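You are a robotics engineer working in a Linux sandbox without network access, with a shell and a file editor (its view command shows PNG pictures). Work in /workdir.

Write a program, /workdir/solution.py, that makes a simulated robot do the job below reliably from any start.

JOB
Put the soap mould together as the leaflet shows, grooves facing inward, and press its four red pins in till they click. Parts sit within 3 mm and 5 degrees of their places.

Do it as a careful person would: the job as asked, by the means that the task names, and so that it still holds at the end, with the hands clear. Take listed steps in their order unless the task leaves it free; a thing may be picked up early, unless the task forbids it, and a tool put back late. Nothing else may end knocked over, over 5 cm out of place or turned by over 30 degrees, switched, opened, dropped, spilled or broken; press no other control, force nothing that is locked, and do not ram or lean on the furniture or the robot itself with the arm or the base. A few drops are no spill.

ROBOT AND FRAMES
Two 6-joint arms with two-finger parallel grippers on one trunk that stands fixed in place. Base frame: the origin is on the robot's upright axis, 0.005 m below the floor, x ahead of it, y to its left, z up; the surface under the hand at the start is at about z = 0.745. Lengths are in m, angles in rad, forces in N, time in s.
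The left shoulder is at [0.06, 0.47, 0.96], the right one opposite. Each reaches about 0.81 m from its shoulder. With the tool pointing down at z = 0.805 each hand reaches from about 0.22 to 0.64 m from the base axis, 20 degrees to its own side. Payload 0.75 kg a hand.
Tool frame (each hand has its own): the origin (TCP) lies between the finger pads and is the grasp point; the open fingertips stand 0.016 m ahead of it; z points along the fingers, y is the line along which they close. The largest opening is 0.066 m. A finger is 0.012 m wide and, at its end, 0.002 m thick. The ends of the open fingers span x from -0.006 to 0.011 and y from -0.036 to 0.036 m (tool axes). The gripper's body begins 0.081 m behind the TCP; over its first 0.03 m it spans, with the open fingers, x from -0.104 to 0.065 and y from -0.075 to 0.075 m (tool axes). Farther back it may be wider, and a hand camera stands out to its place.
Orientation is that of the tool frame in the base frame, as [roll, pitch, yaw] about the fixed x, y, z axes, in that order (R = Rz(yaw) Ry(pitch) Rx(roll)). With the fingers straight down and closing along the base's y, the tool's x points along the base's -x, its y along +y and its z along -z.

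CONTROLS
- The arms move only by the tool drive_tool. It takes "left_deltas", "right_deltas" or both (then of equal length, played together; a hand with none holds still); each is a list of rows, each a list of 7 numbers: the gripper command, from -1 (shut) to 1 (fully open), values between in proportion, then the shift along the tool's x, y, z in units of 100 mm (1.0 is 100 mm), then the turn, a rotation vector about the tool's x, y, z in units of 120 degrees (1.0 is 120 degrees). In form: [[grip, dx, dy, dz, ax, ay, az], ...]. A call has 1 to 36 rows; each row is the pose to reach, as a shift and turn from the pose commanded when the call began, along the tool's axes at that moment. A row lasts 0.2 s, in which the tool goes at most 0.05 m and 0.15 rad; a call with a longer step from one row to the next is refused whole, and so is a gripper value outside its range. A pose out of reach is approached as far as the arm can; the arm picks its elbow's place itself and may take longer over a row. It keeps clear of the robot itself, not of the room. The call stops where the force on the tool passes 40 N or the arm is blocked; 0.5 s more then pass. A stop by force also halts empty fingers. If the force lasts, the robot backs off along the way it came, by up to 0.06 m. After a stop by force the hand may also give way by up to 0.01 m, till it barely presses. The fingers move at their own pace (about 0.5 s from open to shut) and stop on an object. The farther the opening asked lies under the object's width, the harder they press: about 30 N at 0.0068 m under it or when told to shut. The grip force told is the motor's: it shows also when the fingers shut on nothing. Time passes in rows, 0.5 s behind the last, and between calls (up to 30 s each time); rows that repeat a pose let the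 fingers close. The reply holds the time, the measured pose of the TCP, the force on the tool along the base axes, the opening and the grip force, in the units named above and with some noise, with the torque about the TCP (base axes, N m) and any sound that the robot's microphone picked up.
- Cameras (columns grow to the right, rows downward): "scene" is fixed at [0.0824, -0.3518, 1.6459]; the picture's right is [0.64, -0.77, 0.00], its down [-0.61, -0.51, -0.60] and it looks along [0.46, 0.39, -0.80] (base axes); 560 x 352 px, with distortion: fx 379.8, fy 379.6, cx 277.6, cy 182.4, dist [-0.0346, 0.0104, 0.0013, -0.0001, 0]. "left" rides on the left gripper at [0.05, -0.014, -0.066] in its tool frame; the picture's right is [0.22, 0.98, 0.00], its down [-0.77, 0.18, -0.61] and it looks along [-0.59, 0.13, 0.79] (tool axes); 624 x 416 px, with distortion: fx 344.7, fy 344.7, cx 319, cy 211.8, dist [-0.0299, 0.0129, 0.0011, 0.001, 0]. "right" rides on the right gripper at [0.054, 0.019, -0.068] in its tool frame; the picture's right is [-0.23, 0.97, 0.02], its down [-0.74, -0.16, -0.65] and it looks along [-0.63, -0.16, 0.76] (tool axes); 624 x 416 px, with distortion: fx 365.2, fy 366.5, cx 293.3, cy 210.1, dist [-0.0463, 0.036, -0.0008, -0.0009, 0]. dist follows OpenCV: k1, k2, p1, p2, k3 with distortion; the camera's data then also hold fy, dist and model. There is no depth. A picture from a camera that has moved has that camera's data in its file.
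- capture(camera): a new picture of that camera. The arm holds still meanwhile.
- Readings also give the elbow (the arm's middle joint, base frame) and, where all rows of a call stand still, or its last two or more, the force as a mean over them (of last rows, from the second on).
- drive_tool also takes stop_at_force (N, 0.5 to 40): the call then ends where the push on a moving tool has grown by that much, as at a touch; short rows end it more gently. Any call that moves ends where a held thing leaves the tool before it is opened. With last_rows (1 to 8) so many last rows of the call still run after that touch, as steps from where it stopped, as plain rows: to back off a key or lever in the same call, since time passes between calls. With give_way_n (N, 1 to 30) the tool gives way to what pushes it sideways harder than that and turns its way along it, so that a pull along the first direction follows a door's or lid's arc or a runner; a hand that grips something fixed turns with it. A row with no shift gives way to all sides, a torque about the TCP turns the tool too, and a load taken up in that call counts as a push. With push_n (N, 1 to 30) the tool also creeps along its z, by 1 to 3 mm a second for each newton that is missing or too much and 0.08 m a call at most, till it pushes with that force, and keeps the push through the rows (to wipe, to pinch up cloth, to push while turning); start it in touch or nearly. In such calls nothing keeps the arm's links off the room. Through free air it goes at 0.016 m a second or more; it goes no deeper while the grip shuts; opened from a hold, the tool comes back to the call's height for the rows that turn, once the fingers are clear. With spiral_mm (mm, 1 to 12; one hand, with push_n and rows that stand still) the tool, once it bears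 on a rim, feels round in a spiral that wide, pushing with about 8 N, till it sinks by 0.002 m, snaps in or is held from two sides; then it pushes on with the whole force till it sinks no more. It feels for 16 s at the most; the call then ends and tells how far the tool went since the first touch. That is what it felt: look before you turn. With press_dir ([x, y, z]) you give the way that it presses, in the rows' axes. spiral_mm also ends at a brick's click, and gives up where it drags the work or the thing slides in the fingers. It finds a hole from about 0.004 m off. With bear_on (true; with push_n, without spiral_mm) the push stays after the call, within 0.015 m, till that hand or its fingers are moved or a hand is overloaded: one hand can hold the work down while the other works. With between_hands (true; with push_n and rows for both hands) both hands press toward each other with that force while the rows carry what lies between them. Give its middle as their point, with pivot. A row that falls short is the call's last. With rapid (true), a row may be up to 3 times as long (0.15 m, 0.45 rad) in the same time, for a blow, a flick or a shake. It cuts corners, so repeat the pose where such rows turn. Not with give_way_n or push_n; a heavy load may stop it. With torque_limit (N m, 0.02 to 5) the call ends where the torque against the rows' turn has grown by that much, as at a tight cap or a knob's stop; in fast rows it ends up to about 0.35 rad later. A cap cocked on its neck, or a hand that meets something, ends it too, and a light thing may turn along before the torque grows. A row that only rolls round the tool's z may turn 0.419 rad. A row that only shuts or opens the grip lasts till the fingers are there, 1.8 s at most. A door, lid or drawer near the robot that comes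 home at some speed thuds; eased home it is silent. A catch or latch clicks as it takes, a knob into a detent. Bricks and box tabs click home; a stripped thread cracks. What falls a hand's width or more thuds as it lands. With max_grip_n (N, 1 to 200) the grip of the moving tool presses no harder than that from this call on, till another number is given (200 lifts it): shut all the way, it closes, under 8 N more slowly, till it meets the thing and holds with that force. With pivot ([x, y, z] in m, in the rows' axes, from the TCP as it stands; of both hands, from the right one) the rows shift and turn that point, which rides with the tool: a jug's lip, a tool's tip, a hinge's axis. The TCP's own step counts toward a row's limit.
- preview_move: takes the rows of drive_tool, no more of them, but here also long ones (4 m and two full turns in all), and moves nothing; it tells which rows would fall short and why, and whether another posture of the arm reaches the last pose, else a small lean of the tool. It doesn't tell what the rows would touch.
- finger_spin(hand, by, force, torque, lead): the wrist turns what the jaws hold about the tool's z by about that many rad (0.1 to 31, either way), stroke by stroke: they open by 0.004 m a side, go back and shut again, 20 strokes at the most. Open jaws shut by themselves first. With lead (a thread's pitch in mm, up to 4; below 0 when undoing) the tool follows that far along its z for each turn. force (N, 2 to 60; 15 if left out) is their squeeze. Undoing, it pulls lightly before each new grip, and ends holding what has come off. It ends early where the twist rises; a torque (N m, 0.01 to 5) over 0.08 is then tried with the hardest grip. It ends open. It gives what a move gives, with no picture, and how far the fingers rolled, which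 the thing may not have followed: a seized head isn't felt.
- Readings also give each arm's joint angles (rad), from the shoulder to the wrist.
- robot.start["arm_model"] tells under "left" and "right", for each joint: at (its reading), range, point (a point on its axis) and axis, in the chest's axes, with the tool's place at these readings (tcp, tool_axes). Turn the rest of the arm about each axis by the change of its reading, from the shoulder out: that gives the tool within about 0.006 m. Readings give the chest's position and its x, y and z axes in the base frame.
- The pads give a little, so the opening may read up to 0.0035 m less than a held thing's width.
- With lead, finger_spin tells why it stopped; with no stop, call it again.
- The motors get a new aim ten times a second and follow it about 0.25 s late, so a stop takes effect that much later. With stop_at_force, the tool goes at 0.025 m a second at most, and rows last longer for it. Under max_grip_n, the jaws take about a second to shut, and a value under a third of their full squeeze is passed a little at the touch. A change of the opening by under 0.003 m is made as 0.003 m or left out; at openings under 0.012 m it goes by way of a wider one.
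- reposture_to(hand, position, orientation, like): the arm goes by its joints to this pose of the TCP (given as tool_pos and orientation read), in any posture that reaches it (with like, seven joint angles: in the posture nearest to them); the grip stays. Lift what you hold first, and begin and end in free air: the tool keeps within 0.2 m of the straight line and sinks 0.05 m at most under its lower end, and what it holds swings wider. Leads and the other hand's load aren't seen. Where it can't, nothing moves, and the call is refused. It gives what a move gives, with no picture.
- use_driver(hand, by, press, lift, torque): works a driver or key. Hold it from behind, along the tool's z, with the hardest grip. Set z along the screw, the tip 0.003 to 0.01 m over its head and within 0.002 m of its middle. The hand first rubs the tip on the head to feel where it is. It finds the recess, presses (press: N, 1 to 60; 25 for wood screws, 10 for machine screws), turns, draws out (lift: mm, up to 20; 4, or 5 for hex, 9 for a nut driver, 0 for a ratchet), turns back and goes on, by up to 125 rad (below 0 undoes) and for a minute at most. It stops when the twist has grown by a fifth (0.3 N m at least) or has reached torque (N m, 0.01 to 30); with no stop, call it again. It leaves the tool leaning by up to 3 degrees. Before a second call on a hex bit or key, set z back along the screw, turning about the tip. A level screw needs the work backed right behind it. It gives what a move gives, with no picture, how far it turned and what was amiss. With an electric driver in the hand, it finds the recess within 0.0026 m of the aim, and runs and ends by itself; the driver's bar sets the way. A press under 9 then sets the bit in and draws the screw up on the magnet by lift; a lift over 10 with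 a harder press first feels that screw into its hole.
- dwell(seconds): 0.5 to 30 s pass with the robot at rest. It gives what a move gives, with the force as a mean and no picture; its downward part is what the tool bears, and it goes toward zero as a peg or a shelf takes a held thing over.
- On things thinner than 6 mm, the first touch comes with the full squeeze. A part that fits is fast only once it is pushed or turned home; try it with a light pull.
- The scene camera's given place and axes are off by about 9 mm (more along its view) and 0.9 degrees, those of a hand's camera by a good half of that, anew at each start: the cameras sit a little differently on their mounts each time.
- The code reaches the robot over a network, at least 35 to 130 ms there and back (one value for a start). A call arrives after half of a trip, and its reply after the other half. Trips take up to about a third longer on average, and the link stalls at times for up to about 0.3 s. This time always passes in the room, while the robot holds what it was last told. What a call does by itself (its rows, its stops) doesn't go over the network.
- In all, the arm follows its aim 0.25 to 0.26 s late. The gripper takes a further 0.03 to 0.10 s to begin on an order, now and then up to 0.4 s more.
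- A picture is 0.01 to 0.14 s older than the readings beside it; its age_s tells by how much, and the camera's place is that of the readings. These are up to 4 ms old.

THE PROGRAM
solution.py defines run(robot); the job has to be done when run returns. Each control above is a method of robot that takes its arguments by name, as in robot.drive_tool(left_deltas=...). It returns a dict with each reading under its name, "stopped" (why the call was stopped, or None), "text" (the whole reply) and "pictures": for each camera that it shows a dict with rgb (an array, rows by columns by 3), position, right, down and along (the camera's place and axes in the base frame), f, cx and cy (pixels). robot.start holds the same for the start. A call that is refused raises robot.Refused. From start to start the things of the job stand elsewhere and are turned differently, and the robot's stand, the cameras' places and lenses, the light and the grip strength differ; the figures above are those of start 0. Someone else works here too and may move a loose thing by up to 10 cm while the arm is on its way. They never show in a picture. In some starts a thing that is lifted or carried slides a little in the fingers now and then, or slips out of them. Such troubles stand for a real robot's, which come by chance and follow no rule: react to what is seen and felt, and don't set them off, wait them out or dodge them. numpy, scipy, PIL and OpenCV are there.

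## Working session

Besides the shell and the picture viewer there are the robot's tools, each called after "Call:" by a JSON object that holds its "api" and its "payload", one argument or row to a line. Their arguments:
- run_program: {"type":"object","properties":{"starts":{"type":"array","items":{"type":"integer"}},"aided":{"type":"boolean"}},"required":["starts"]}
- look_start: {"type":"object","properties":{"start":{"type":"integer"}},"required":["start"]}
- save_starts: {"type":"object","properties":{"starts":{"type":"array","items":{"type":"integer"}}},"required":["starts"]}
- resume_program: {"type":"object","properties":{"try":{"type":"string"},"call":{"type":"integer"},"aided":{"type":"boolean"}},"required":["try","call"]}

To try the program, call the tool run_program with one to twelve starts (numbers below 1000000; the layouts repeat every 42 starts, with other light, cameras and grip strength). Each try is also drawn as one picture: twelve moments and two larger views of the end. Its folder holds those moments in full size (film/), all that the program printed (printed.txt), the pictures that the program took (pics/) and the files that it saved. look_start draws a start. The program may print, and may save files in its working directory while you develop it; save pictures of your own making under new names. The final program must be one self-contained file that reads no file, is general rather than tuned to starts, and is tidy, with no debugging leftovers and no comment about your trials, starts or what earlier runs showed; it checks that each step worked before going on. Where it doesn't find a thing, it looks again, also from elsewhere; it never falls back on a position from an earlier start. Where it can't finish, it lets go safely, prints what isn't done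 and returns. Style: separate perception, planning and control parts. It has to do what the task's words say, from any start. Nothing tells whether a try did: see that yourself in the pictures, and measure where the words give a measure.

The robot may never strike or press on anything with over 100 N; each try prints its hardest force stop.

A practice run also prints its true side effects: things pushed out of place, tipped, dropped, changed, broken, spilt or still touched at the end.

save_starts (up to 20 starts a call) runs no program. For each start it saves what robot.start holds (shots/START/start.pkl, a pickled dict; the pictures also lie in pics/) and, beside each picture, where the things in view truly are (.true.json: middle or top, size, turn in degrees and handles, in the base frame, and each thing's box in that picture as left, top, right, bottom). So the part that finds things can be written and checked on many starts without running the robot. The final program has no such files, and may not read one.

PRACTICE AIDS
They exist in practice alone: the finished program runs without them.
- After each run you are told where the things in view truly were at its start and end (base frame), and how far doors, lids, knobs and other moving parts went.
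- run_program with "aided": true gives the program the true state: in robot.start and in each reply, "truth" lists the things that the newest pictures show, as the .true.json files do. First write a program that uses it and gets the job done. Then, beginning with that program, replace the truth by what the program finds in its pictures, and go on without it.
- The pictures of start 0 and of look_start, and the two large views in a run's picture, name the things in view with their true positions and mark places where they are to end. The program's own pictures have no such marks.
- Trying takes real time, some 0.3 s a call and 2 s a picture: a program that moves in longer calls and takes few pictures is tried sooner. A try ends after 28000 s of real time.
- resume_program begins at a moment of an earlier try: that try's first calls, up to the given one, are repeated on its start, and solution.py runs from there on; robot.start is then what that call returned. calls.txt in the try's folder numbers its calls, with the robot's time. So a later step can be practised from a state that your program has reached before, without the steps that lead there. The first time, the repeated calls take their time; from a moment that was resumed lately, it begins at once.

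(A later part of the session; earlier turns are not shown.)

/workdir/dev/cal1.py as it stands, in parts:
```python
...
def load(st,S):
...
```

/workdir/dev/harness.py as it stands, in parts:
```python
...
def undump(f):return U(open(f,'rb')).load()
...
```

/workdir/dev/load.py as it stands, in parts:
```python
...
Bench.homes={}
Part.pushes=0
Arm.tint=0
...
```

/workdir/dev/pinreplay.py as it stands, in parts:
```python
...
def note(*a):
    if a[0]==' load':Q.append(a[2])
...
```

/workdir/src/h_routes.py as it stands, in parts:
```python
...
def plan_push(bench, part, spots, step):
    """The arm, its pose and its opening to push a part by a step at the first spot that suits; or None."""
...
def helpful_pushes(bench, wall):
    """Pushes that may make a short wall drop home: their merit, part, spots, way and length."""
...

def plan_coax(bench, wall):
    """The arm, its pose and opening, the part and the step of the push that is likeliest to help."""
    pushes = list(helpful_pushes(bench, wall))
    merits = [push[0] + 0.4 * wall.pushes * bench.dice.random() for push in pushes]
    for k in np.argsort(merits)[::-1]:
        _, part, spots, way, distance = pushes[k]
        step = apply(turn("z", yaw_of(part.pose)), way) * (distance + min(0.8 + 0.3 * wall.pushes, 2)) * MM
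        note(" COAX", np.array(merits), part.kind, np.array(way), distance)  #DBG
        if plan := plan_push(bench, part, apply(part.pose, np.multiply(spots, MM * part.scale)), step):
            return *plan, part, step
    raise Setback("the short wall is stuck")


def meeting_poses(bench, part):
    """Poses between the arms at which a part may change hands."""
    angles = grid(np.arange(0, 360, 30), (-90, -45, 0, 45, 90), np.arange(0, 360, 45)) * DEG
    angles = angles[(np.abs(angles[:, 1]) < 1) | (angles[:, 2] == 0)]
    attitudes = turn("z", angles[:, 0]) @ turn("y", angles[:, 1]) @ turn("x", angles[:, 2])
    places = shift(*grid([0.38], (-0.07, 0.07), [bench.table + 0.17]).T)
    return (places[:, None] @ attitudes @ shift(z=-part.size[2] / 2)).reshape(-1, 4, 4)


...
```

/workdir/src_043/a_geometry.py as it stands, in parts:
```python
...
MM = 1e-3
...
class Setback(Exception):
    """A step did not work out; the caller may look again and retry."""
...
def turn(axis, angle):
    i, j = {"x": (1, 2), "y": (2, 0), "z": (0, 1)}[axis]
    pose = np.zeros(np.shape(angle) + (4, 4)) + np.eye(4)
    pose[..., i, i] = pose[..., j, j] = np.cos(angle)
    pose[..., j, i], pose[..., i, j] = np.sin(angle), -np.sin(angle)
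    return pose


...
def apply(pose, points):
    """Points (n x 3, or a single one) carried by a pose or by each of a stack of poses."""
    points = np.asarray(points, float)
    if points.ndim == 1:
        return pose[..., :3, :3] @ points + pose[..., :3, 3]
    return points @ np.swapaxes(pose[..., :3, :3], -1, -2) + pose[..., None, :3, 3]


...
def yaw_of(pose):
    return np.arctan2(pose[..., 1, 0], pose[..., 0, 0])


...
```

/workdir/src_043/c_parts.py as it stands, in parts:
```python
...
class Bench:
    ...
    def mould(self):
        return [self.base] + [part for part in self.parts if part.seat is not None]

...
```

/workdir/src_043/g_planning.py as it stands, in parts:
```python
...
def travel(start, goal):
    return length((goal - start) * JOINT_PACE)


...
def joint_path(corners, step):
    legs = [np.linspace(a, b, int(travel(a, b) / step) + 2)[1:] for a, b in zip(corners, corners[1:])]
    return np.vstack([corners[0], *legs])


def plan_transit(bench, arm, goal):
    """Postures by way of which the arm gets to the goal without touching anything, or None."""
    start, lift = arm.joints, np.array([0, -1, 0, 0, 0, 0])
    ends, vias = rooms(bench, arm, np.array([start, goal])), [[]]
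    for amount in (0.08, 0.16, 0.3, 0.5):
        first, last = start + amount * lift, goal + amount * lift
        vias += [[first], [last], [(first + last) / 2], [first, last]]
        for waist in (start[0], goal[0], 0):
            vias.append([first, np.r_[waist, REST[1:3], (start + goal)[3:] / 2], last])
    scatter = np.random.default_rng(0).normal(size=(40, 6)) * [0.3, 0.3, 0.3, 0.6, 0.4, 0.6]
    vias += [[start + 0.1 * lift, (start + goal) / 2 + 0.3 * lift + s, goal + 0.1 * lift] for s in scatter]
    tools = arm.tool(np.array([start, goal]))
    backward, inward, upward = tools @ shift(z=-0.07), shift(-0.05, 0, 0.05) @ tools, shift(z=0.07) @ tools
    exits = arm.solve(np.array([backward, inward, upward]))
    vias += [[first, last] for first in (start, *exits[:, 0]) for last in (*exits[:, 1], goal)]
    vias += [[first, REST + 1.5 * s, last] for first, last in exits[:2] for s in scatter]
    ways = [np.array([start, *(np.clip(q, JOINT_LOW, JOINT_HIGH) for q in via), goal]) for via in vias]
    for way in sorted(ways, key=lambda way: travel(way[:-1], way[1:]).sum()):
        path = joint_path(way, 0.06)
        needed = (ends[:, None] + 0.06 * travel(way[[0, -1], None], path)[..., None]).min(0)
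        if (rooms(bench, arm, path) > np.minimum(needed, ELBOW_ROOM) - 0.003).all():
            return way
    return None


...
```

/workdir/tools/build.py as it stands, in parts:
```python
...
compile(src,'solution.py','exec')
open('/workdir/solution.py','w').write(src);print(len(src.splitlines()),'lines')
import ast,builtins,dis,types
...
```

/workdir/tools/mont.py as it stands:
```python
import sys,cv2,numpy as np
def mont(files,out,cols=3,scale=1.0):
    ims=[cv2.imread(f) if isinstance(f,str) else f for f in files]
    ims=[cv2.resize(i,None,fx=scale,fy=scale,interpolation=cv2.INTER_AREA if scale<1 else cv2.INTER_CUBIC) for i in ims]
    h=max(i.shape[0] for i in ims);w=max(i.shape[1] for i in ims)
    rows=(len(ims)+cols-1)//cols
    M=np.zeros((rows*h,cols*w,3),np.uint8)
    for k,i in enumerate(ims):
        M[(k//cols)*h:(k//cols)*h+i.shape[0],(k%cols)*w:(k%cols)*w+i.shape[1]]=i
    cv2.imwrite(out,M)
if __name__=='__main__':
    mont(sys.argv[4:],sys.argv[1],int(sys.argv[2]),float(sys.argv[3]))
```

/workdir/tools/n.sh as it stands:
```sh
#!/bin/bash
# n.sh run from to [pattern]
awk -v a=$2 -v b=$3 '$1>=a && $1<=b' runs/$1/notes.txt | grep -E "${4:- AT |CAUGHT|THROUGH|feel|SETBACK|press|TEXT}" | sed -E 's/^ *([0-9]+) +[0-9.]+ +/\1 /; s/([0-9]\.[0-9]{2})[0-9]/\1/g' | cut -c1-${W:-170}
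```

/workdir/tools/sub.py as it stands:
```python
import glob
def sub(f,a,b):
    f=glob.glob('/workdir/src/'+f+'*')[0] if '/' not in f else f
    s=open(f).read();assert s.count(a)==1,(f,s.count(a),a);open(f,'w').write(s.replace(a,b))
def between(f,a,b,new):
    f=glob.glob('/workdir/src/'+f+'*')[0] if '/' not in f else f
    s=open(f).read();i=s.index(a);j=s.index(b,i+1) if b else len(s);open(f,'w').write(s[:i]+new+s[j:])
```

```bash
cd /workdir; export OPENBLAS_NUM_THREADS=1; cat > tmp/e.py <<'EOF'
exec(open('tools/sub.py').read())
sub('g_','''    for way in sorted(ways, key=lambda way: travel(way[:-1], way[1:]).sum()):
        path = joint_path(way, 0.06)
        needed = (ends[:, None] + 0.06 * travel(way[[0, -1], None], path)[..., None]).min(0)
''','''    widening = 0.06 / (1 + bench.setbacks) ** 2  # of the room with the travel, from an end that is tight
    for way in sorted(ways, key=lambda way: travel(way[:-1], way[1:]).sum()):
        path = joint_path(way, 0.06)
        needed = (ends[:, None] + widening * travel(way[[0, -1], None], path)[..., None]).min(0)
''')
EOF
python tmp/e.py; W=200 tools/n.sh 044_start268 290 431 'SETBACK|ROUTE|STUCK|COAX|pushed|PLACED short|push plan| AT |TEXT' | head -60;  W=200 tools/n.sh 044_start268 1148 1156 '.' | head
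```

```text
292 AT 41.55 [-0.6 -0.1 5.1 0.6 -2.3 10.5] push 0.44 
297 AT 41.55 [0.1 -0.9 -3.0 1.2 -3.0 2.6] push 0.16 
306 AT 41.55 [-1.6 -0.1 -10.4 0.3 0.1 -3.9] push -1.95 
313 PLACED short wall 0 False [-5.3 0.7 21.3 -5.3 1.5 20.9 -5.2 1.2 21.1]
313 STUCK overhang [-6.1 3.5] across [0.2 -0.2] sunk [-0.5 -0.7] splay [0.8 1.8]
313 COAX [-4.8 1.2 -0.7 -0.3 4.8 -3.5 -0.3 -0.7] short wall [1.0 0.0 0.0] 6.53
313 push plan 2.20 1 0.04 [0.5 -0.1 -0.8] [0.7 0.7 0.4] [-107.2 3.0 14.1]
317 PLACED short wall 0 False [-4.8 -0.1 21.0 -4.8 1.2 21.0 -4.8 0.6 21.0]
320 pushed -2.92 [-3.1 0.6 -1.4] [-8.6 -7.6 4.5]
321 pushed -2.34 [-2.6 1.2 -1.8] [-3.9 -1.9 4.1]
322 pushed -2.77 [-4.3 -4.2 0.0]
326 PLACED short wall 0 False [0.5 -0.3 6.4 -0.1 0.9 21.5 -2.9 0.5 13.9]
326 STUCK overhang [-1.1 0.0] across [0.6 0.5] sunk [0.4 12.7] splay [1.0 0.5]
326 COAX [-1.0 1.3 -0.9 0.3 1.4] short wall [1.0 0.0 0.0] 1.77
326 push plan 1.92 1 0.04 [0.5 -0.1 -0.9] [0.7 0.7 0.3] [-107.5 3.0 25.1]
330 PLACED short wall 0 False [0.6 -0.3 6.5 0.1 0.8 21.3 -2.7 0.5 13.8]
333 pushed -2.00 [-1.9 -0.8 -0.8] [-4.8 -6.4 2.4]
334 pushed -1.69 [-1.7 -0.0 -1.3] [-8.0 -7.8 1.5]
334 pushed -1.69 [-8.0 -7.8 1.5]
338 PLACED short wall 0 False [0.7 -0.2 6.5 0.2 0.8 21.0 -2.5 0.8 13.7]
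338 STUCK overhang [-0.8 0.2] across [0.6 0.3] sunk [0.8 12.7] splay [1.0 0.0]
338 COAX [-0.5 1.2 -0.6 0.2 1.4] short wall [1.0 0.0 0.0] 1.48
338 push plan 1.92 1 0.04 [0.5 -0.1 -0.9] [0.7 0.7 0.3] [-107.5 3.0 25.1]
342 PLACED short wall 0 False [0.7 -0.0 6.6 0.2 1.0 21.0 -2.5 0.9 13.7]
346 pushed -1.71 [-1.9 1.0 -0.1] [-6.0 -4.9 2.8]
347 pushed -1.26 [-1.5 1.5 -0.9] [-7.3 -6.5 2.6]
347 pushed -1.26 [-7.3 -6.5 2.6]
351 PLACED short wall 0 False [0.7 -0.0 6.5 0.2 0.9 20.6 -2.4 0.8 13.4]
351 STUCK overhang [-0.7 0.2] across [0.5 0.2] sunk [1.2 12.8] splay [0.9 -0.0]
351 COAX [-0.6 1.7 -0.8 0.4 1.8] short wall [1.0 0.0 0.0] 1.44
351 push plan 1.92 1 0.04 [0.5 -0.1 -0.9] [0.7 0.7 0.3] [-107.5 3.0 25.1]
355 PLACED short wall 0 False [0.8 0.1 6.5 0.3 1.0 20.6 -2.3 0.8 13.4]
358 pushed -1.44 [-1.7 1.3 -0.6] [-6.4 -6.9 2.3]
359 pushed -1.33 [-1.6 1.4 -0.8] [-5.3 -3.6 2.3]
359 pushed -1.33 [-5.3 -3.6 2.3]
363 PLACED short wall 0 False [0.8 0.0 6.4 0.3 0.8 20.4 -2.3 0.9 13.3]
363 STUCK overhang [-0.5 0.2] across [0.5 0.2] sunk [1.4 12.8] splay [0.8 -0.1]
363 COAX [0.9 1.5 -0.7 1.0 1.9] short wall [1.0 0.0 0.0] 1.39
363 push plan 1.92 1 0.04 [0.5 -0.1 -0.9] [0.7 0.7 0.3] [-107.5 3.0 25.2]
367 PLACED short wall 0 False [0.8 0.0 6.4 0.3 0.8 20.3 -2.3 0.8 13.3]
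370 pushed -1.80 [-1.8 0.0 -0.9] [-5.6 -6.4 3.0]
371 pushed -1.63 [-1.7 0.5 -1.0] [-6.8 -6.3 2.0]
371 pushed -1.63 [-6.8 -6.3 2.0]
375 PLACED short wall 0 False [0.8 -0.0 6.4 0.3 0.7 20.2 -2.2 0.8 13.2]
375 SETBACK the short wall does not drop home
405 PLACED short wall 0 False [0.7 0.5 6.2 0.2 1.1 20.7 -2.5 0.9 13.4]
405 PLACED short wall 1 True [-0.7 -0.7 1.1 -0.7 0.9 0.2 -0.5 -1.1 0.6]
405 STUCK overhang [-0.8 0.8] across [0.6 -0.1] sunk [1.3 12.8] splay [1.0 -0.6]
405 COAX [1.0 1.6 -0.4 1.7 2.5] short wall [1.0 0.0 0.0] 1.47
405 push plan 1.92 1 0.04 [0.4 -0.2 -0.9] [0.8 0.5 0.3] [-106.5 4.1 25.1]
409 PLACED short wall 0 False [0.8 0.2 6.4 0.4 1.0 20.1 -2.2 1.3 13.1]
412 pushed -2.51 [-2.6 0.0 -1.3] [-5.8 -6.7 2.9]
413 pushed -2.30 [-2.5 0.9 -1.7] [-7.0 -8.6 2.6]
413 pushed -2.30 [-7.0 -8.6 2.6]
417 PLACED short wall 0 False [0.8 0.4 6.3 0.4 1.8 20.0 -2.2 1.5 13.0]
417 STUCK overhang [-0.1 0.9] across [0.8 0.1] sunk [1.9 12.8] splay [0.4 -0.8]
417 COAX [0.3 1.5 -1.1 0.4 0.7] long wall [0.0 1.0 0.0] 0.72
417 push plan 5.72 0 0.04 [-0.7 -0.1 -0.7] [0.1 -1.0 0.0] [-24.0 -9.3 16.3]
421 PLACED short wall 0 False [1.3 0.1 6.1 0.8 1.0 20.1 -1.8 1.3 13.0]
425 pushed -1.48 [1.4 0.7 0.0] [11.3 -6.7 -5.0]
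1148 seated short divider 2 [59.3 56.0 14.9 17.2 16.9 21.0 16.4 18.0 20.9 41.7]
1148 mould [0.4 0.1 -0.4] [0.0 -0.0 0.0 -0.0] [-0.0 0.1 -0.0 0.1] [0.0 0.0 0.0 -0.0] [-0.0 -0.1 -0.0 -0.2]
1148 PLACED short divider 2 True [0.9 0.2 0.1 0.9 0.3 0.1 0.9 0.3 0.1]
1148 CHECKPOINT step12
1148 costs [7.5 7.9 6.8 7.2]
1148 ROUTE 6.8 short divider pick R x-56 z16 t-15u at [555.4 -259.6]
1150 follow short divider 3 0.32 [1.2 -8.4 0.2 44.5 0.8 5.9]
1150 follow short divider 1 0.67 [-0.7 2.9 0.1 114.3 17.8 -14.9]
1150 follow holder 1 0.34 [0.1 1.8 -0.0 -0.2 0.0 1.9]
1150 follow short divider 1 0.61 [0.7 3.0 -0.1 101.5 19.7 -13.6]
```

```bash
cd /workdir; export OPENBLAS_NUM_THREADS=1; grep -n "pushes" src/*.py | cut -c1-150; W=150 tools/n.sh 044_start235 1100 1287 ' AT |CAUGHT|THROUGH| load|PLACED' | head -90
```

```text
src/c_parts.py:201:        self.pushes = 0  # that it has had to make it drop home
src/h_routes.py:254:def helpful_pushes(bench, wall):
src/h_routes.py:283:    pushes = list(helpful_pushes(bench, wall))
src/h_routes.py:284:    merits = [push[0] + 0.4 * wall.pushes * bench.dice.random() for push in pushes]
src/h_routes.py:286:        _, part, spots, way, distance = pushes[k]
src/h_routes.py:287:        step = apply(turn("z", yaw_of(part.pose)), way) * (distance + min(0.8 + 0.3 * wall.pushes, 2)) * MM
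src/j_skills.py:175:        wall.pushes += 1
src/j_skills.py:201:        if not wall.checked and wall.pushes % 5 == 0:
1105 load 0.11 0.58 [-7.7 0.2 -1.8 4.7 -92.5 -0.3] 2.10
1105 AT 36.36 [-7.2 -3.2 36.4 -6.4 -2.6 48.5] push -0.11 
1109 load 0.55 0.55 [-0.3 0.1 1.4 0.7 0.6 0.3] 2.10
1109 AT 36.36 [-0.1 0.3 24.6 0.4 0.3 29.3] push 0.27 
1116 load 0.53 0.53 [-0.3 0.2 -0.1 -2.1 -11.1 0.5] 2.10
1116 AT 36.36 [-0.4 -0.3 5.6 0.1 -0.0 12.6] push 0.09 
1124 load 0.57 0.57 [-1.5 0.2 1.2 -3.8 22.5 -2.2] 2.10
1124 AT 36.36 [1.4 0.8 0.7 1.8 -0.6 0.4] push 0.00 
1124 CAUGHT short divider 2 36.90 [1.0 0.0] [1.0 1.0]
1129 load 0.57 0.57 [-0.4 0.2 1.0 -3.2 3.0 1.5] 2.10
1129 AT 36.36 [1.4 0.9 27.5 1.8 1.2 30.8] push 0.17 
1137 load 0.55 0.55 [-0.6 0.2 0.3 -3.8 -10.7 1.9] 2.10
1137 AT 36.36 [-0.7 -0.5 4.1 -0.3 -0.1 9.5] push -0.50 
1141 load 0.54 0.54 [-1.2 0.1 0.9 -4.6 -1.0 1.5] 2.10
1141 AT 36.36 [-0.3 0.1 -2.2 0.0 0.7 2.4] push 0.36 
1145 load 0.54 0.54 [-0.9 0.2 0.7 -2.5 -7.3 1.0] 2.10
1145 AT 36.36 [0.3 -0.7 -7.3 0.6 -1.3 -2.9] push -0.73 
1145 THROUGH short divider 2 36.90 [0.0 0.0] attempt 1
1149 load 0.52 0.52 [-0.3 0.1 0.7 -1.3 -4.4 0.0] 2.10
1149 AT 17.34 [0.4 -0.2 6.4 0.3 0.2 5.0] push 0.11 
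1155 load 0.58 0.58 [-0.9 0.2 0.9 -0.6 -3.5 3.4] 2.10
1155 AT 17.34 [0.4 0.1 1.6 0.4 0.3 0.3] push 4.70 
1155 CAUGHT short divider 2 17.60 [1.0 1.0] [1.0 1.0]
1158 load 0.53 0.53 [-0.2 0.2 0.8 0.6 -2.8 -1.4] 2.10
1158 AT 17.34 [0.4 -1.1 4.4 0.4 -0.9 2.7] push -2.42 
1166 load 0.56 0.56 [-0.8 0.2 1.4 -3.1 -1.3 0.0] 2.10
1166 AT 17.34 [0.2 0.0 1.6 0.2 0.0 0.1] push 3.69 
1166 CAUGHT short divider 2 17.60 [1.0 1.0] [1.0 1.0]
1169 load 0.54 0.54 [-0.1 0.1 1.1 -0.3 -4.2 0.7] 2.10
1169 AT 17.34 [0.1 0.1 4.9 0.1 -0.2 3.0] push -3.69 
1173 load 0.54 0.54 [-0.7 0.2 0.6 -0.8 -4.8 -4.6] 2.10
1173 AT 17.34 [0.4 0.6 1.7 0.5 0.6 0.5] push 6.80 
1173 CAUGHT short divider 2 17.60 [1.0 1.0] [1.0 1.0]
1176 load 0.54 0.54 [0.2 0.0 1.2 -1.7 -8.1 3.2] 2.10
1176 AT 17.34 [-0.2 -0.3 5.2 -0.1 -0.6 3.6] push -1.39 
1180 load 0.56 0.56 [-0.6 0.2 0.7 -2.6 -5.9 -3.6] 2.10
1180 AT 17.34 [-0.0 0.0 1.8 0.1 -0.1 0.1] push 4.68 
1180 CAUGHT short divider 2 17.60 [1.0 1.0] [1.0 1.0]
1180 THROUGH short divider 2 17.60 [1.0 1.0] attempt 4
1190 load 0.52 0.52 [-1.2 0.2 1.2 0.1 0.3 4.1] 2.10
1190 AT 36.36 [-0.7 -2.3 21.8 -0.2 -2.5 26.4] push 1.06 
1196 load 0.53 0.53 [-0.5 0.1 0.6 0.5 -10.8 3.4] 2.10
1196 AT 36.36 [0.5 1.1 6.2 1.0 1.9 11.2] push -0.08 
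1205 load 0.55 0.55 [-0.6 0.1 1.3 -4.3 -0.6 1.6] 2.10
1205 AT 36.36 [-0.2 0.0 -2.7 0.3 1.1 3.4] push -3.52 
1212 load 0.51 0.51 [0.1 0.1 0.7 -8.9 -47.4 3.9] 2.10
1212 AT 36.36 [-0.4 0.4 -11.3 0.6 1.5 0.5] push 2.31 
1212 CAUGHT short divider 2 36.90 [0.0 1.0] [0.0 1.0]
1220 load 0.53 0.53 [0.0 0.3 1.2 13.3 -10.8 0.8] 2.10
1220 AT 36.36 [0.4 -1.0 24.1 1.0 -1.6 29.9] push 0.11 
1227 load 0.52 0.52 [-0.5 0.2 0.3 -0.1 -3.9 -2.4] 2.10
1227 AT 36.36 [0.3 0.1 6.9 0.7 -0.8 11.4] push 0.28 
1232 load 0.55 0.55 [-1.0 0.2 0.3 -0.5 -6.0 0.6] 2.10
1232 AT 36.36 [-0.7 0.4 -2.0 -0.4 -0.4 3.0] push 0.13 
1235 load 0.55 0.55 [-1.0 0.0 1.1 -5.7 -4.1 1.3] 2.10
1235 AT 36.36 [-0.3 0.5 -3.9 0.0 0.0 0.6] push -0.73 
1238 load 0.55 0.55 [-0.7 0.2 1.0 1.1 -3.4 -1.3] 2.10
1238 AT 36.36 [-0.7 0.4 -1.3 -0.4 -0.5 4.2] push -4.28 
1244 load 0.55 0.55 [-0.9 0.1 0.7 -7.8 0.8 4.6] 2.10
1244 AT 36.36 [-1.1 -0.1 -7.3 -0.7 -0.3 -4.1] push -1.88 
1244 THROUGH short divider 2 36.90 [0.0 0.0] attempt 2
1248 load 0.51 0.51 [-0.1 0.2 0.9 -2.4 -9.4 -0.2] 2.10
1248 AT 17.34 [0.8 0.7 7.1 0.8 0.7 6.0] push 1.19 
1253 load 0.56 0.56 [0.2 0.2 1.1 -2.4 -10.9 4.7] 2.10
1253 AT 17.34 [0.8 0.4 1.3 0.8 0.1 -0.0] push 5.15 
1253 CAUGHT short divider 2 17.60 [1.0 1.0] [1.0 1.0]
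1256 load 0.52 0.52 [-0.1 0.1 1.0 2.6 -5.6 -0.3] 2.10
1256 AT 17.34 [0.1 -0.0 4.5 0.0 -0.2 2.8] push -2.89 
1259 load 0.57 0.57 [-1.7 0.3 0.5 -1.1 -4.2 1.1] 2.10
1259 AT 17.34 [-0.7 1.0 1.3 -0.7 0.8 0.2] push 4.01 
1259 CAUGHT short divider 2 17.60 [1.0 1.0] [1.0 1.0]
1262 load 0.53 0.53 [-0.3 0.1 1.1 -1.9 -4.5 1.8] 2.10
1262 AT 17.34 [0.2 -0.2 5.3 0.1 -0.5 3.7] push -1.84 
1266 load 0.58 0.58 [-1.2 0.2 0.8 -2.3 -4.1 -1.7] 2.10
1266 AT 17.34 [0.1 -0.3 1.3 0.3 -0.7 -0.4] push 5.28 
1266 CAUGHT short divider 2 17.60 [1.0 1.0] [1.0 1.0]
1270 load 0.53 0.53 [-0.1 0.1 0.8 2.9 -7.6 2.7] 2.10
1270 AT 17.34 [0.6 1.6 6.1 0.5 1.0 3.7] push -5.67 
1277 load 0.57 0.57 [-2.3 0.3 0.4 -2.0 28.5 -0.1] 2.10
1277 AT 17.34 [-0.1 1.4 -1.9 0.0 1.3 -1.3] push 0.48 
1281 load 0.57 0.57 [-1.3 0.2 0.8 -6.2 -2.2 3.4] 2.10
1281 AT 17.34 [-0.6 1.3 -4.3 -0.4 1.4 -3.4] push 4.54 
1281 THROUGH short divider 2 17.60 [0.0 0.0] attempt 7
1287 PLACED short divider 2 True [0.1 -0.6 0.0 0.1 0.3 0.2 0.1 -0.0 0.1]
```

```bash
cd /workdir; export OPENBLAS_NUM_THREADS=1; cat > tmp/e.py <<'EOF'
exec(open('tools/sub.py').read())
sub('c_','''self.pushes = 0  # that it has had to make it drop home''','''self.pushes = []  # that were meant to make it drop home: on which part, and which way''')
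between('h_','def plan_coax(bench, wall):','def meeting_poses','''def plan_coax(bench, wall):
    """The arm, its pose and opening, the part and the step of the push that is likeliest to help."""
    pushes, tries = list(helpful_pushes(bench, wall)), len(wall.pushes)
    merits = [merit - 0.3 * wall.pushes.count((part, way)) + 0.3 * tries * bench.dice.random()
              for merit, part, _, way, _ in pushes]
    for k in np.argsort(merits)[::-1]:
        _, part, spots, way, distance = pushes[k]
        step = apply(turn("z", yaw_of(part.pose)), way) * (distance + min(0.8 + 0.3 * tries, 2)) * MM
        note(" COAX", np.array(merits), part.kind, np.array(way), distance)  #DBG
        if plan := plan_push(bench, part, apply(part.pose, np.multiply(spots, MM * part.scale)), step):
            wall.pushes.append((part, way))
            return *plan, part, step
    raise Setback("the short wall is stuck")


''')
sub('j_','''        wall.pushes += 1
''','')
sub('j_','wall.pushes % 5 == 0','len(wall.pushes) % 5 == 0')
EOF
python tmp/e.py; sed -i 's/^Part.pushes=0/Part.pushes=[]/' dev/load.py; cat > tmp/t3.py <<'EOF'
exec(open('/workdir/dev/load.py').read())
for c in (326,338,405):
    j=undump(glob.glob(f'runs/044_start268/ck_{c:04d}_s*')[0]);B=j.bench
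    w=[p for p in B.mould[1:] if not p.checked][0];n=w.pushes
    for p in B.parts:p.pushes=[]
    w.pushes=[(w,[1,0,0])]*n
    r=plan_coax(B,w);print(c,n,r[3].kind,r[4]/MM,[(p.kind,x) for p,x in w.pushes][-1])
EOF
python tmp/t3.py; W=170 tools/n.sh 044_start150 108 122 'AT |square|PLACED|seated|SETBACK'; W=170 tools/n.sh 044_start150 464 472 '.' | cut -c1-200
```

```text
   0    0.0  STUCK overhang [-1.1 0.0] across [0.6 0.5] sunk [0.4 12.7] splay [1.0 0.5]
   0    0.0  COAX [-1.0 1.3 -1.0 0.2 1.0] long wall [0.0 1.0 0.0] 1.370
   0    0.0  push plan 5.355 0 0.045 [-0.7 -0.1 -0.7] [0.1 -1.0 0.0] [-24.0 -9.1 16.3]
326 1 long wall [-2.44 -0.4   0.  ] ('long wall', [0, 1, 0])
   0    0.0  STUCK overhang [-0.8 0.2] across [0.6 0.3] sunk [0.8 12.7] splay [1.0 0.0]
   0    0.0  COAX [-0.6 1.1 -0.8 0.2 0.6] long wall [0.0 1.0 0.0] 1.319
   0    0.0  push plan 5.354 0 0.045 [-0.7 -0.1 -0.7] [0.1 -1.0 0.0] [-24.0 -9.2 16.3]
338 2 long wall [-2.68 -0.44  0.  ] ('long wall', [0, 1, 0])
   0    0.0  STUCK overhang [-0.8 0.8] across [0.6 -0.1] sunk [1.3 12.8] splay [1.0 -0.6]
   0    0.0  COAX [0.6 1.4 -0.5 1.3 0.6] long wall [0.0 1.0 0.0] 1.331
   0    0.0  push plan 5.574 0 0.045 [-0.7 -0.1 -0.7] [0.1 -1.0 0.0] [-24.0 -9.1 16.3]
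405 5 long wall [-3.29 -0.54  0.  ] ('long wall', [0, 1, 0])
111 AT 3.99 [0.8 0.3 -4.3 0.8 -0.5 -3.9] push 1.51 
114 AT 0.00 [0.4 0.4 0.8 0.4 -1.2 1.2] push -1.92 
114 square 1.00 [0.4 0.6 0.8 0.4 -1.1 1.2]
119 seated long wall 0 [61.9 57.9 57.9 58.0 58.0]
119 PLACED long wall 0 False [0.7 -0.8 -0.3 0.7 -2.9 -0.3 0.7 -1.9 -0.3]
119 SETBACK the long wall does not sit in its place
464 CHECKPOINT step5
464 costs [1.3 1.3 1.0 1.2 1.2 1.2 6.0 6.0 6.1]
464 ROUTE 1.0 pin pick R h59 a54u at [326.0 -85.2]
466 follow block 1 0.27 [-0.8 -0.2 -0.0 0.0 -0.1 1.2]
466 follow pin 1 0.60 [0.4 -1.1 0.0 0.3 0.2 -5.6]
468 follow block 1 0.38 [-0.2 -0.6 0.1 -0.4 -0.0 0.1]
468 follow pin 1 0.67 [0.6 -0.2 0.0 0.3 0.2 2.7]
469 settle [1.0 1.3 -1.8 -6.8 2.0 -5.4] -0.16
469 shift [0.4 5.2 3.7] [0.0 0.1 0.0 -0.2 0.1 -0.1]
470 settle [0.0 -1.0 0.9 -9.7 7.7 -9.4] -0.05
471 SETBACK the right hand met something
471 CHECKPOINT setback
```

```bash
cd /workdir; export OPENBLAS_NUM_THREADS=1; python tools/build.py final; cat > tmp/lint.py <<'EOF'
import ast,re,collections,builtins,symtable
s=open('/workdir/solution.py').read();t=ast.parse(s)
words=collections.Counter(re.findall(r'[A-Za-z_]\w*',re.sub(r'#.*','',s)))
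loads=collections.Counter([n.id for n in ast.walk(t) if isinstance(n,ast.Name) and isinstance(n.ctx,ast.Load)]+[n.attr for n in ast.walk(t) if isinstance(n,ast.Attribute) and isinstance(n.ctx,ast.Load)])
top=symtable.symtable(s,'s','exec');G={x.get_name() for x in top.get_symbols() if x.is_assigned() or x.is_imported() or x.is_namespace()}
print('unused globals',[g for g in G if not loads[g]])
print('unused methods',[n.name for n in ast.walk(t) if isinstance(n,ast.FunctionDef) and not loads[n.name] and not n.name.startswith('__')])
print('unused attrs',{n.attr for n in ast.walk(t) if isinstance(n,ast.Attribute) and isinstance(n.ctx,ast.Store) and not loads[n.attr]})
def walk(tb):
    for x in tb.get_symbols():
        if x.is_global() and x.get_name() not in G and not hasattr(builtins,x.get_name()):print('undefined',tb.get_name(),x.get_name())
    for c in tb.get_children():walk(c)
walk(top)
for f in ast.walk(t):
    if isinstance(f,ast.FunctionDef):
        L={n.id for n in ast.walk(f) if isinstance(n,ast.Name) and isinstance(n.ctx,ast.Load)}
        S={n.id for n in ast.walk(f) if isinstance(n,ast.Name) and isinstance(n.ctx,ast.Store)}|{a.arg for a in f.args.args}
        u=S-L-{'_','self'}
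        if u:print('unused local',f.name,u)
        if f.end_lineno-f.lineno>40:print('long',f.name,f.end_lineno-f.lineno)
print('long lines',[i for i,l in enumerate(s.splitlines(),1) if len(l)>110],'trailing',[i for i,l in enumerate(s.splitlines(),1) if l!=l.rstrip()])
print(re.findall(r'.*\b(?:note|keep|draw|checkpoint|open)\(.*|.*(?:harness|DBG|truth|pickle|TODO).*',s))
EOF
python tmp/lint.py; sed -n 1,26p solution.py; grep -n "print(" solution.py; grep -n -iE "\b(run|runs|trial|start [0-9]|earlier|observed|seen to|tuned|practice)\b" solution.py | grep -E '#|"""' | cut -c1-160
```

```text
3219 lines
unused globals ['run']
unused methods ['run']
unused attrs set()
undefined top self
unused local outline {'eye'}
long lines [] trailing []
[]
"""Assembles the soap mould: long walls, short walls, pins, long dividers, short dividers.

Both arms are first calibrated on pictures of the mould's base. One hand then carries each part,
by way of the table or of the other hand where reach demands it, while the free hand's camera
watches it into its place.

Sections: geometry, models, perception, planning, control, and the job itself.
"""
import itertools
from contextlib import suppress
from dataclasses import dataclass

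import cv2
import numpy as np
from scipy.optimize import least_squares, linear_sum_assignment
from scipy.spatial.transform import Rotation

MM = 1e-3
DEG = np.pi / 180
SIDES = ("left", "right")


class Setback(Exception):
    """A step did not work out; the caller may look again and retry."""


3188:                print(f"Setback: {setback}.")
3213:                print(f"Not done: {undone.count(kind)} of the {kind}s are not in place.")
3215:            print("The mould is put together and its pins are pressed home.")
456:        self.checked = False  # whether it has been seen to sit there properly
1127:    """The table's right end, along which the room's wall runs, as an outward normal and a distance."""
1697:    """A handy posture to look down on a target, from another direction than the earlier views."""
```

```bash
cd /workdir; sed -n 1,59p src/b_robot.py; sed -n 60,190p src/c_parts.py
```

```text
# ==================================================================================================
# Models: the arms and hands
# ==================================================================================================

SHOULDER = {"left": (0.06, 0.47, 0.96), "right": (0.06, -0.47, 0.96)}
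UPPER_ARM, ELBOW_CRANK, FOREARM, WRIST_TO_TCP = 0.30585, 0.19595, 0.3, 0.1998
JOINT_LOW = np.array([-1.9, -1.0, 0.48, -2.4, 0.28, -2.97])  # well off the ends and singularities
JOINT_HIGH = np.array([1.9, 1.2, 2.6, 2.4, 2.12, 2.97])
REST = np.array([0, -0.4, 2.15, 0, 1.3, 0])  # a posture out of the way
PLATFORM = np.array([[-1, -1, 0], [0.175, 1, 0.82]])  # kept free round the robot's body
POST_RADIUS = 0.08  # likewise round the post under each shoulder
FINGERTIP = 0.016  # ahead of the TCP
FULL_OPENING, EMPTY_OPENING = 0.066, 0.0009

# Expected size of the errors that calibration finds: joint zeros, shoulder mount, camera mount.
ERROR_SPREAD = np.array([0.012] * 3 + [0.035] * 3 + [0.005, 0.005, 0.002, 0.004, 0.004]
                        + [0.005] * 3 + [0.005] * 3)

# Cross-sections of a finger: z, half width, inner face, outer face (from the edge of the opening).
FINGER = np.array([[16, 6, 0, 2.2], [0, 12, 1.2, 7.5], [-20, 20, 2.8, 14], [-42, 29, 4.5, 21],
                   [-55, 28, 5.5, 25], [-62, 20, 5.5, 25], [-73, 20, 5.5, 25]]) * MM
FINGER_BALLS = np.array([[0, 2, 10, 8], [0, 4, -1, 12], [0, 7, -15, 17], [-10, 11, -34, 18],
                         [10, 11, -34, 18], [0, 14, -58, 26]]) * MM
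# Balls (x, y, z, radius) round the gripper's rail, its motor, the wrist and the spare camera.
HAND_BALLS = np.array(
    [[x, y, -85, 19] for x in (-14, 12) for y in (-62, -37, -12, 12, 37, 62)]
    + [[-14, 0, -116, 32], [0, 0, -155, 42], [0, 0, -200, 40], [-55, 0, -125, 18]]
    + [[x, y, z, 17] for x, z in ((-103, -112), (-82, -121)) for y in (-11, 11)]) * MM


def link_frames(joints):
    """The frames of the six joints and of the TCP, from the shoulder."""
    q = np.moveaxis(np.asarray(joints), -1, 0)
    steps = (turn("z", q[0]), turn("y", q[1] + ELBOW_CRANK),
             shift(z=UPPER_ARM) @ turn("y", q[2] - ELBOW_CRANK), shift(z=FOREARM) @ turn("z", q[3]),
             turn("y", q[4]), turn("z", q[5]), shift(z=WRIST_TO_TCP))
    return list(itertools.accumulate(steps, np.matmul))


def solve_joints(tcp):
    """Elbow-up joint angles for TCP poses from the shoulder; the arm is straight where too short."""
    wrist = tcp[..., :3, 3] - WRIST_TO_TCP * tcp[..., :3, 2]
    x, y, z = np.moveaxis(wrist, -1, 0)
    cosine = (x * x + y * y + z * z - UPPER_ARM ** 2 - FOREARM ** 2) / (2 * UPPER_ARM * FOREARM)
    waist, bend = np.arctan2(y, x), np.arccos(np.clip(cosine, -1, 1))
    lean = (np.arctan2(np.hypot(x, y), z)
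            - np.arctan2(FOREARM * np.sin(bend), UPPER_ARM + FOREARM * np.cos(bend)))
    rest = turn("y", -lean - bend) @ turn("z", -waist) @ tcp
    return np.stack([waist, lean - ELBOW_CRANK, bend + ELBOW_CRANK,
                     np.arctan2(rest[..., 1, 2], rest[..., 0, 2]),
                     np.arccos(np.clip(rest[..., 2, 2], -1, 1)),
                     np.arctan2(rest[..., 2, 1], -rest[..., 2, 0])], -1)


def joint_margin(joints):
    """How far the tightest joint lies inside its working range."""
    return np.minimum(joints - JOINT_LOW, JOINT_HIGH - joints).min(-1)


    def outline(self, eye):
        """The edge samples that may show from this point of view."""
        return self.samples

    def add_box(self, low, high, material):
        self.boxes = np.concatenate([self.boxes, np.array([[low, high]]) * MM])
        self.materials = np.append(self.materials, MATERIAL[material])
        self.low, self.high = self.boxes[:, 0].min(0), self.boxes[:, 1].max(0)

    def add_edge(self, start, end, weight, trim):
        size, along = length(end - start), unit(end - start)
        trim = min(trim, size / 2)
        count = max(1, round((size - 2 * trim) / (1.2 if size < 6 else 2 if size < 20 else 4)))
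        places = trim + (np.arange(count) + 0.5) / count * (size - 2 * trim)
        self.samples = np.r_[self.samples, edge_samples(start + np.outer(places, along), along, weight)]

    def add_holes(self, centres, radius):
        radial, tangent = circle(14)
        rims = [edge_samples(c + radius * radial, tangent, 1.5, MATERIAL["hole"]) for c in centres]
        self.samples = np.vstack([self.samples, *rims])
        return self

    def add_solid(self, size, material, cuts=(), floor=0.0, trim=1.0, top=1.0, foot=0.3, upright=1.0):
        """A block less some box-shaped cuts; top, foot and upright weigh its kinds of edges."""
        low = np.array([-size[0] / 2, -size[1] / 2, floor])
        bounds = np.clip(np.reshape([(low, low + size), *cuts], (-1, 3)), low, low + size)
        planes = [np.unique(column) for column in bounds.T]
        middles = np.stack(np.meshgrid(*[(p[1:] + p[:-1]) / 2 for p in planes], indexing="ij"), -1)
        filled = np.ones(middles.shape[:3], bool)
        for cut_low, cut_high in cuts:
            filled &= ~((middles > cut_low) & (middles < cut_high)).all(-1)
        for i, layer in enumerate(filled):
            j, k = np.nonzero(layer)
            self.add_box((planes[0][i], planes[1][j.min()], planes[2][k.min()]),
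                         (planes[0][i + 1], planes[1][j.max() + 1], planes[2][k.max() + 1]), material)
        for axis in range(3):
            cells = np.moveaxis(np.pad(filled, 1), axis, 2).astype(int)
            convex = cells[1:, 1:] + cells[:-1, 1:] + cells[1:, :-1] + cells[:-1, :-1] == 1
            ends = np.argwhere(np.diff(convex, axis=2))
            ends = np.insert(ends[:, :2], axis, ends[:, 2], axis=1)
            for start, end in np.stack([planes[k][ends[:, k]] for k in range(3)], -1).reshape(-1, 2, 3):
                weight = upright if axis == 2 else foot if start[2] == floor else top
                if weight:
                    self.add_edge(start, end, weight, trim)
        return self


class PinShape(Shape):
    """A round pin, whose outline depends on the point of view."""
    softness = 0.8 * MM

    def __init__(self):
        super().__init__()
        head = 0.95 * HEAD_RADIUS
        self.add_box((-PIN_RADIUS, -PIN_RADIUS, 0), (PIN_RADIUS, PIN_RADIUS, SHAFT), "steel")
        self.add_box((-head, -head, SHAFT), (head, head, PIN_LENGTH), "red")

    def outline(self, eye):
        eye, up = eye / MM, np.array([0, 0, 1.0])
        facing, rows = unit(eye * [1, 1, 0]), []
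        for sign in (-1, 1):
            aside = sign * np.cross(up, facing)
            shaft = PIN_RADIUS * aside + np.outer(np.arange(6, SHAFT - 1, 1.5), up)
            clear = length(np.cross(HEAD_MIDDLE * up - shaft, unit(eye - shaft))) > 1.3 * HEAD_RADIUS
            rows.append(edge_samples(shaft[clear], sign * up, 0.5, MATERIAL["steel"]))
            flank = HEAD_RADIUS * aside + np.outer(np.arange(SHAFT + 2, PIN_LENGTH - 3.5, 1.2), up)
            rows.append(edge_samples(flank, sign * up, 1.0, MATERIAL["red"]))
        for radius, height, material, *slopes in PIN_RIMS:
            radial, tangent = circle(int(8 + 3.4 * radius))
            rim = radius * radial + height * up
            lower, upper = (((np.cos(slope) * radial + np.sin(slope) * up) * (eye - rim)).sum(1) > 0
                            for slope in np.radians(slopes))
            shows = (lower != upper) & ((height > SHAFT + 2) | (radial @ facing > -0.9))
            way = np.where(upper, 1, -1)[shows, None]
            rows.append(edge_samples(rim[shows], way * tangent[shows], 1.0, MATERIAL[material]))
        return np.vstack(rows)


def wall_shape(size, corner, grooves, notch_up):
    cuts = [((x - GROOVE_WIDTH / 2, WALL_THICKNESS / 2 - GROOVE_DEPTH, -1),
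             (x + GROOVE_WIDTH / 2, 99, 99)) for x in grooves]
    bottom, top = (WALL_HEIGHT - NOTCH_DEPTH, 99) if notch_up else (-1, NOTCH_DEPTH)
    cuts += [((x - NOTCH_WIDTH / 2, -99, bottom), (x + NOTCH_WIDTH / 2, 99, top))
             for x in (-corner, corner)]
    shape = Shape().add_solid((size, WALL_THICKNESS, WALL_HEIGHT), "wall", cuts)
    return shape.add_holes(grid((-corner, corner), [0], [bottom if notch_up else WALL_HEIGHT]), 4.3)


def divider_shape(size, material, slots, slots_up):
    bottom, top = (DIVIDER_HEIGHT - SLOT_DEPTH, 99) if slots_up else (-1, SLOT_DEPTH)
    cuts = [((x - SLOT_WIDTH / 2, -99, bottom), (x + SLOT_WIDTH / 2, 99, top)) for x in slots]
    return Shape().add_solid((size, DIVIDER_THICKNESS, DIVIDER_HEIGHT), material, cuts)


SHAPES = {
    "base": Shape().add_solid(BOARD, "board", trim=8, top=0.6, foot=0.25, upright=0)
                   .add_solid(LINER, "white", floor=BOARD[2], trim=3, foot=0, upright=0)
                   .add_holes(grid((-CORNER_X, CORNER_X), (-CORNER_Y, CORNER_Y), [BOARD[2]]), 4.0),
    "long wall": wall_shape(270.0, CORNER_X, LONG_GROOVES, True),
    "short wall": wall_shape(206.5, CORNER_Y, SHORT_GROOVES, False),
    "long divider": divider_shape(218.2, "white", LONG_GROOVES, True),
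    "short divider": divider_shape(154.9, "blue", SHORT_GROOVES, False),
    "pin": PinShape(),
    "block": Shape().add_solid(BLOCK, "block", trim=4, foot=0.6, upright=0.8)
                    .add_holes(grid(LONG_GROOVES, [0], [BLOCK[2]]), 4.15),
    "holder": Shape().add_solid(HOLDER, "holder", trim=4, top=0.5, foot=0.15, upright=0),
    "leaflet": Shape().add_solid(LEAFLET, "white", top=0, foot=0, upright=0),
}


def seat(x, y, z, degrees=0):
    return shift(x * MM, y * MM, z * MM) @ turn("z", degrees * DEG)


# Where the parts belong on the base, in the leaflet's order. The base's +y points away from the robot.
SEATS = {
    "long wall": [seat(0, CORNER_Y, BOARD[2], 180), seat(0, -CORNER_Y, BOARD[2])],
    "short wall": [seat(CORNER_X, 0, BOARD[2], 90), seat(-CORNER_X, 0, BOARD[2], -90)],
    "pin": [seat(x, y, RIM - SHAFT) for y in (CORNER_Y, -CORNER_Y) for x in (-CORNER_X, CORNER_X)],
    "long divider": [seat(0, y, RIM - DIVIDER_HEIGHT) for y in SHORT_GROOVES[::-1]],
    "short divider": [seat(x, 0, RIM - DIVIDER_HEIGHT, 90) for x in LONG_GROOVES],
}
# The heights over its seat at which each kind has to slip into, or past, the parts of another kind.
GATES = {
    "long wall": ((LINER[2], "base"),),
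    "short wall": ((WALL_HEIGHT, "long wall"), (LAP, "long wall"), (LINER[2], "base")),
    "pin": ((SHAFT, "short wall"),),
    "long divider": ((DIVIDER_HEIGHT, "short wall"),),
    "short divider": ((DIVIDER_HEIGHT, "long wall"), (DIVIDER_HEIGHT - SLOT_DEPTH, "long divider")),
}
```

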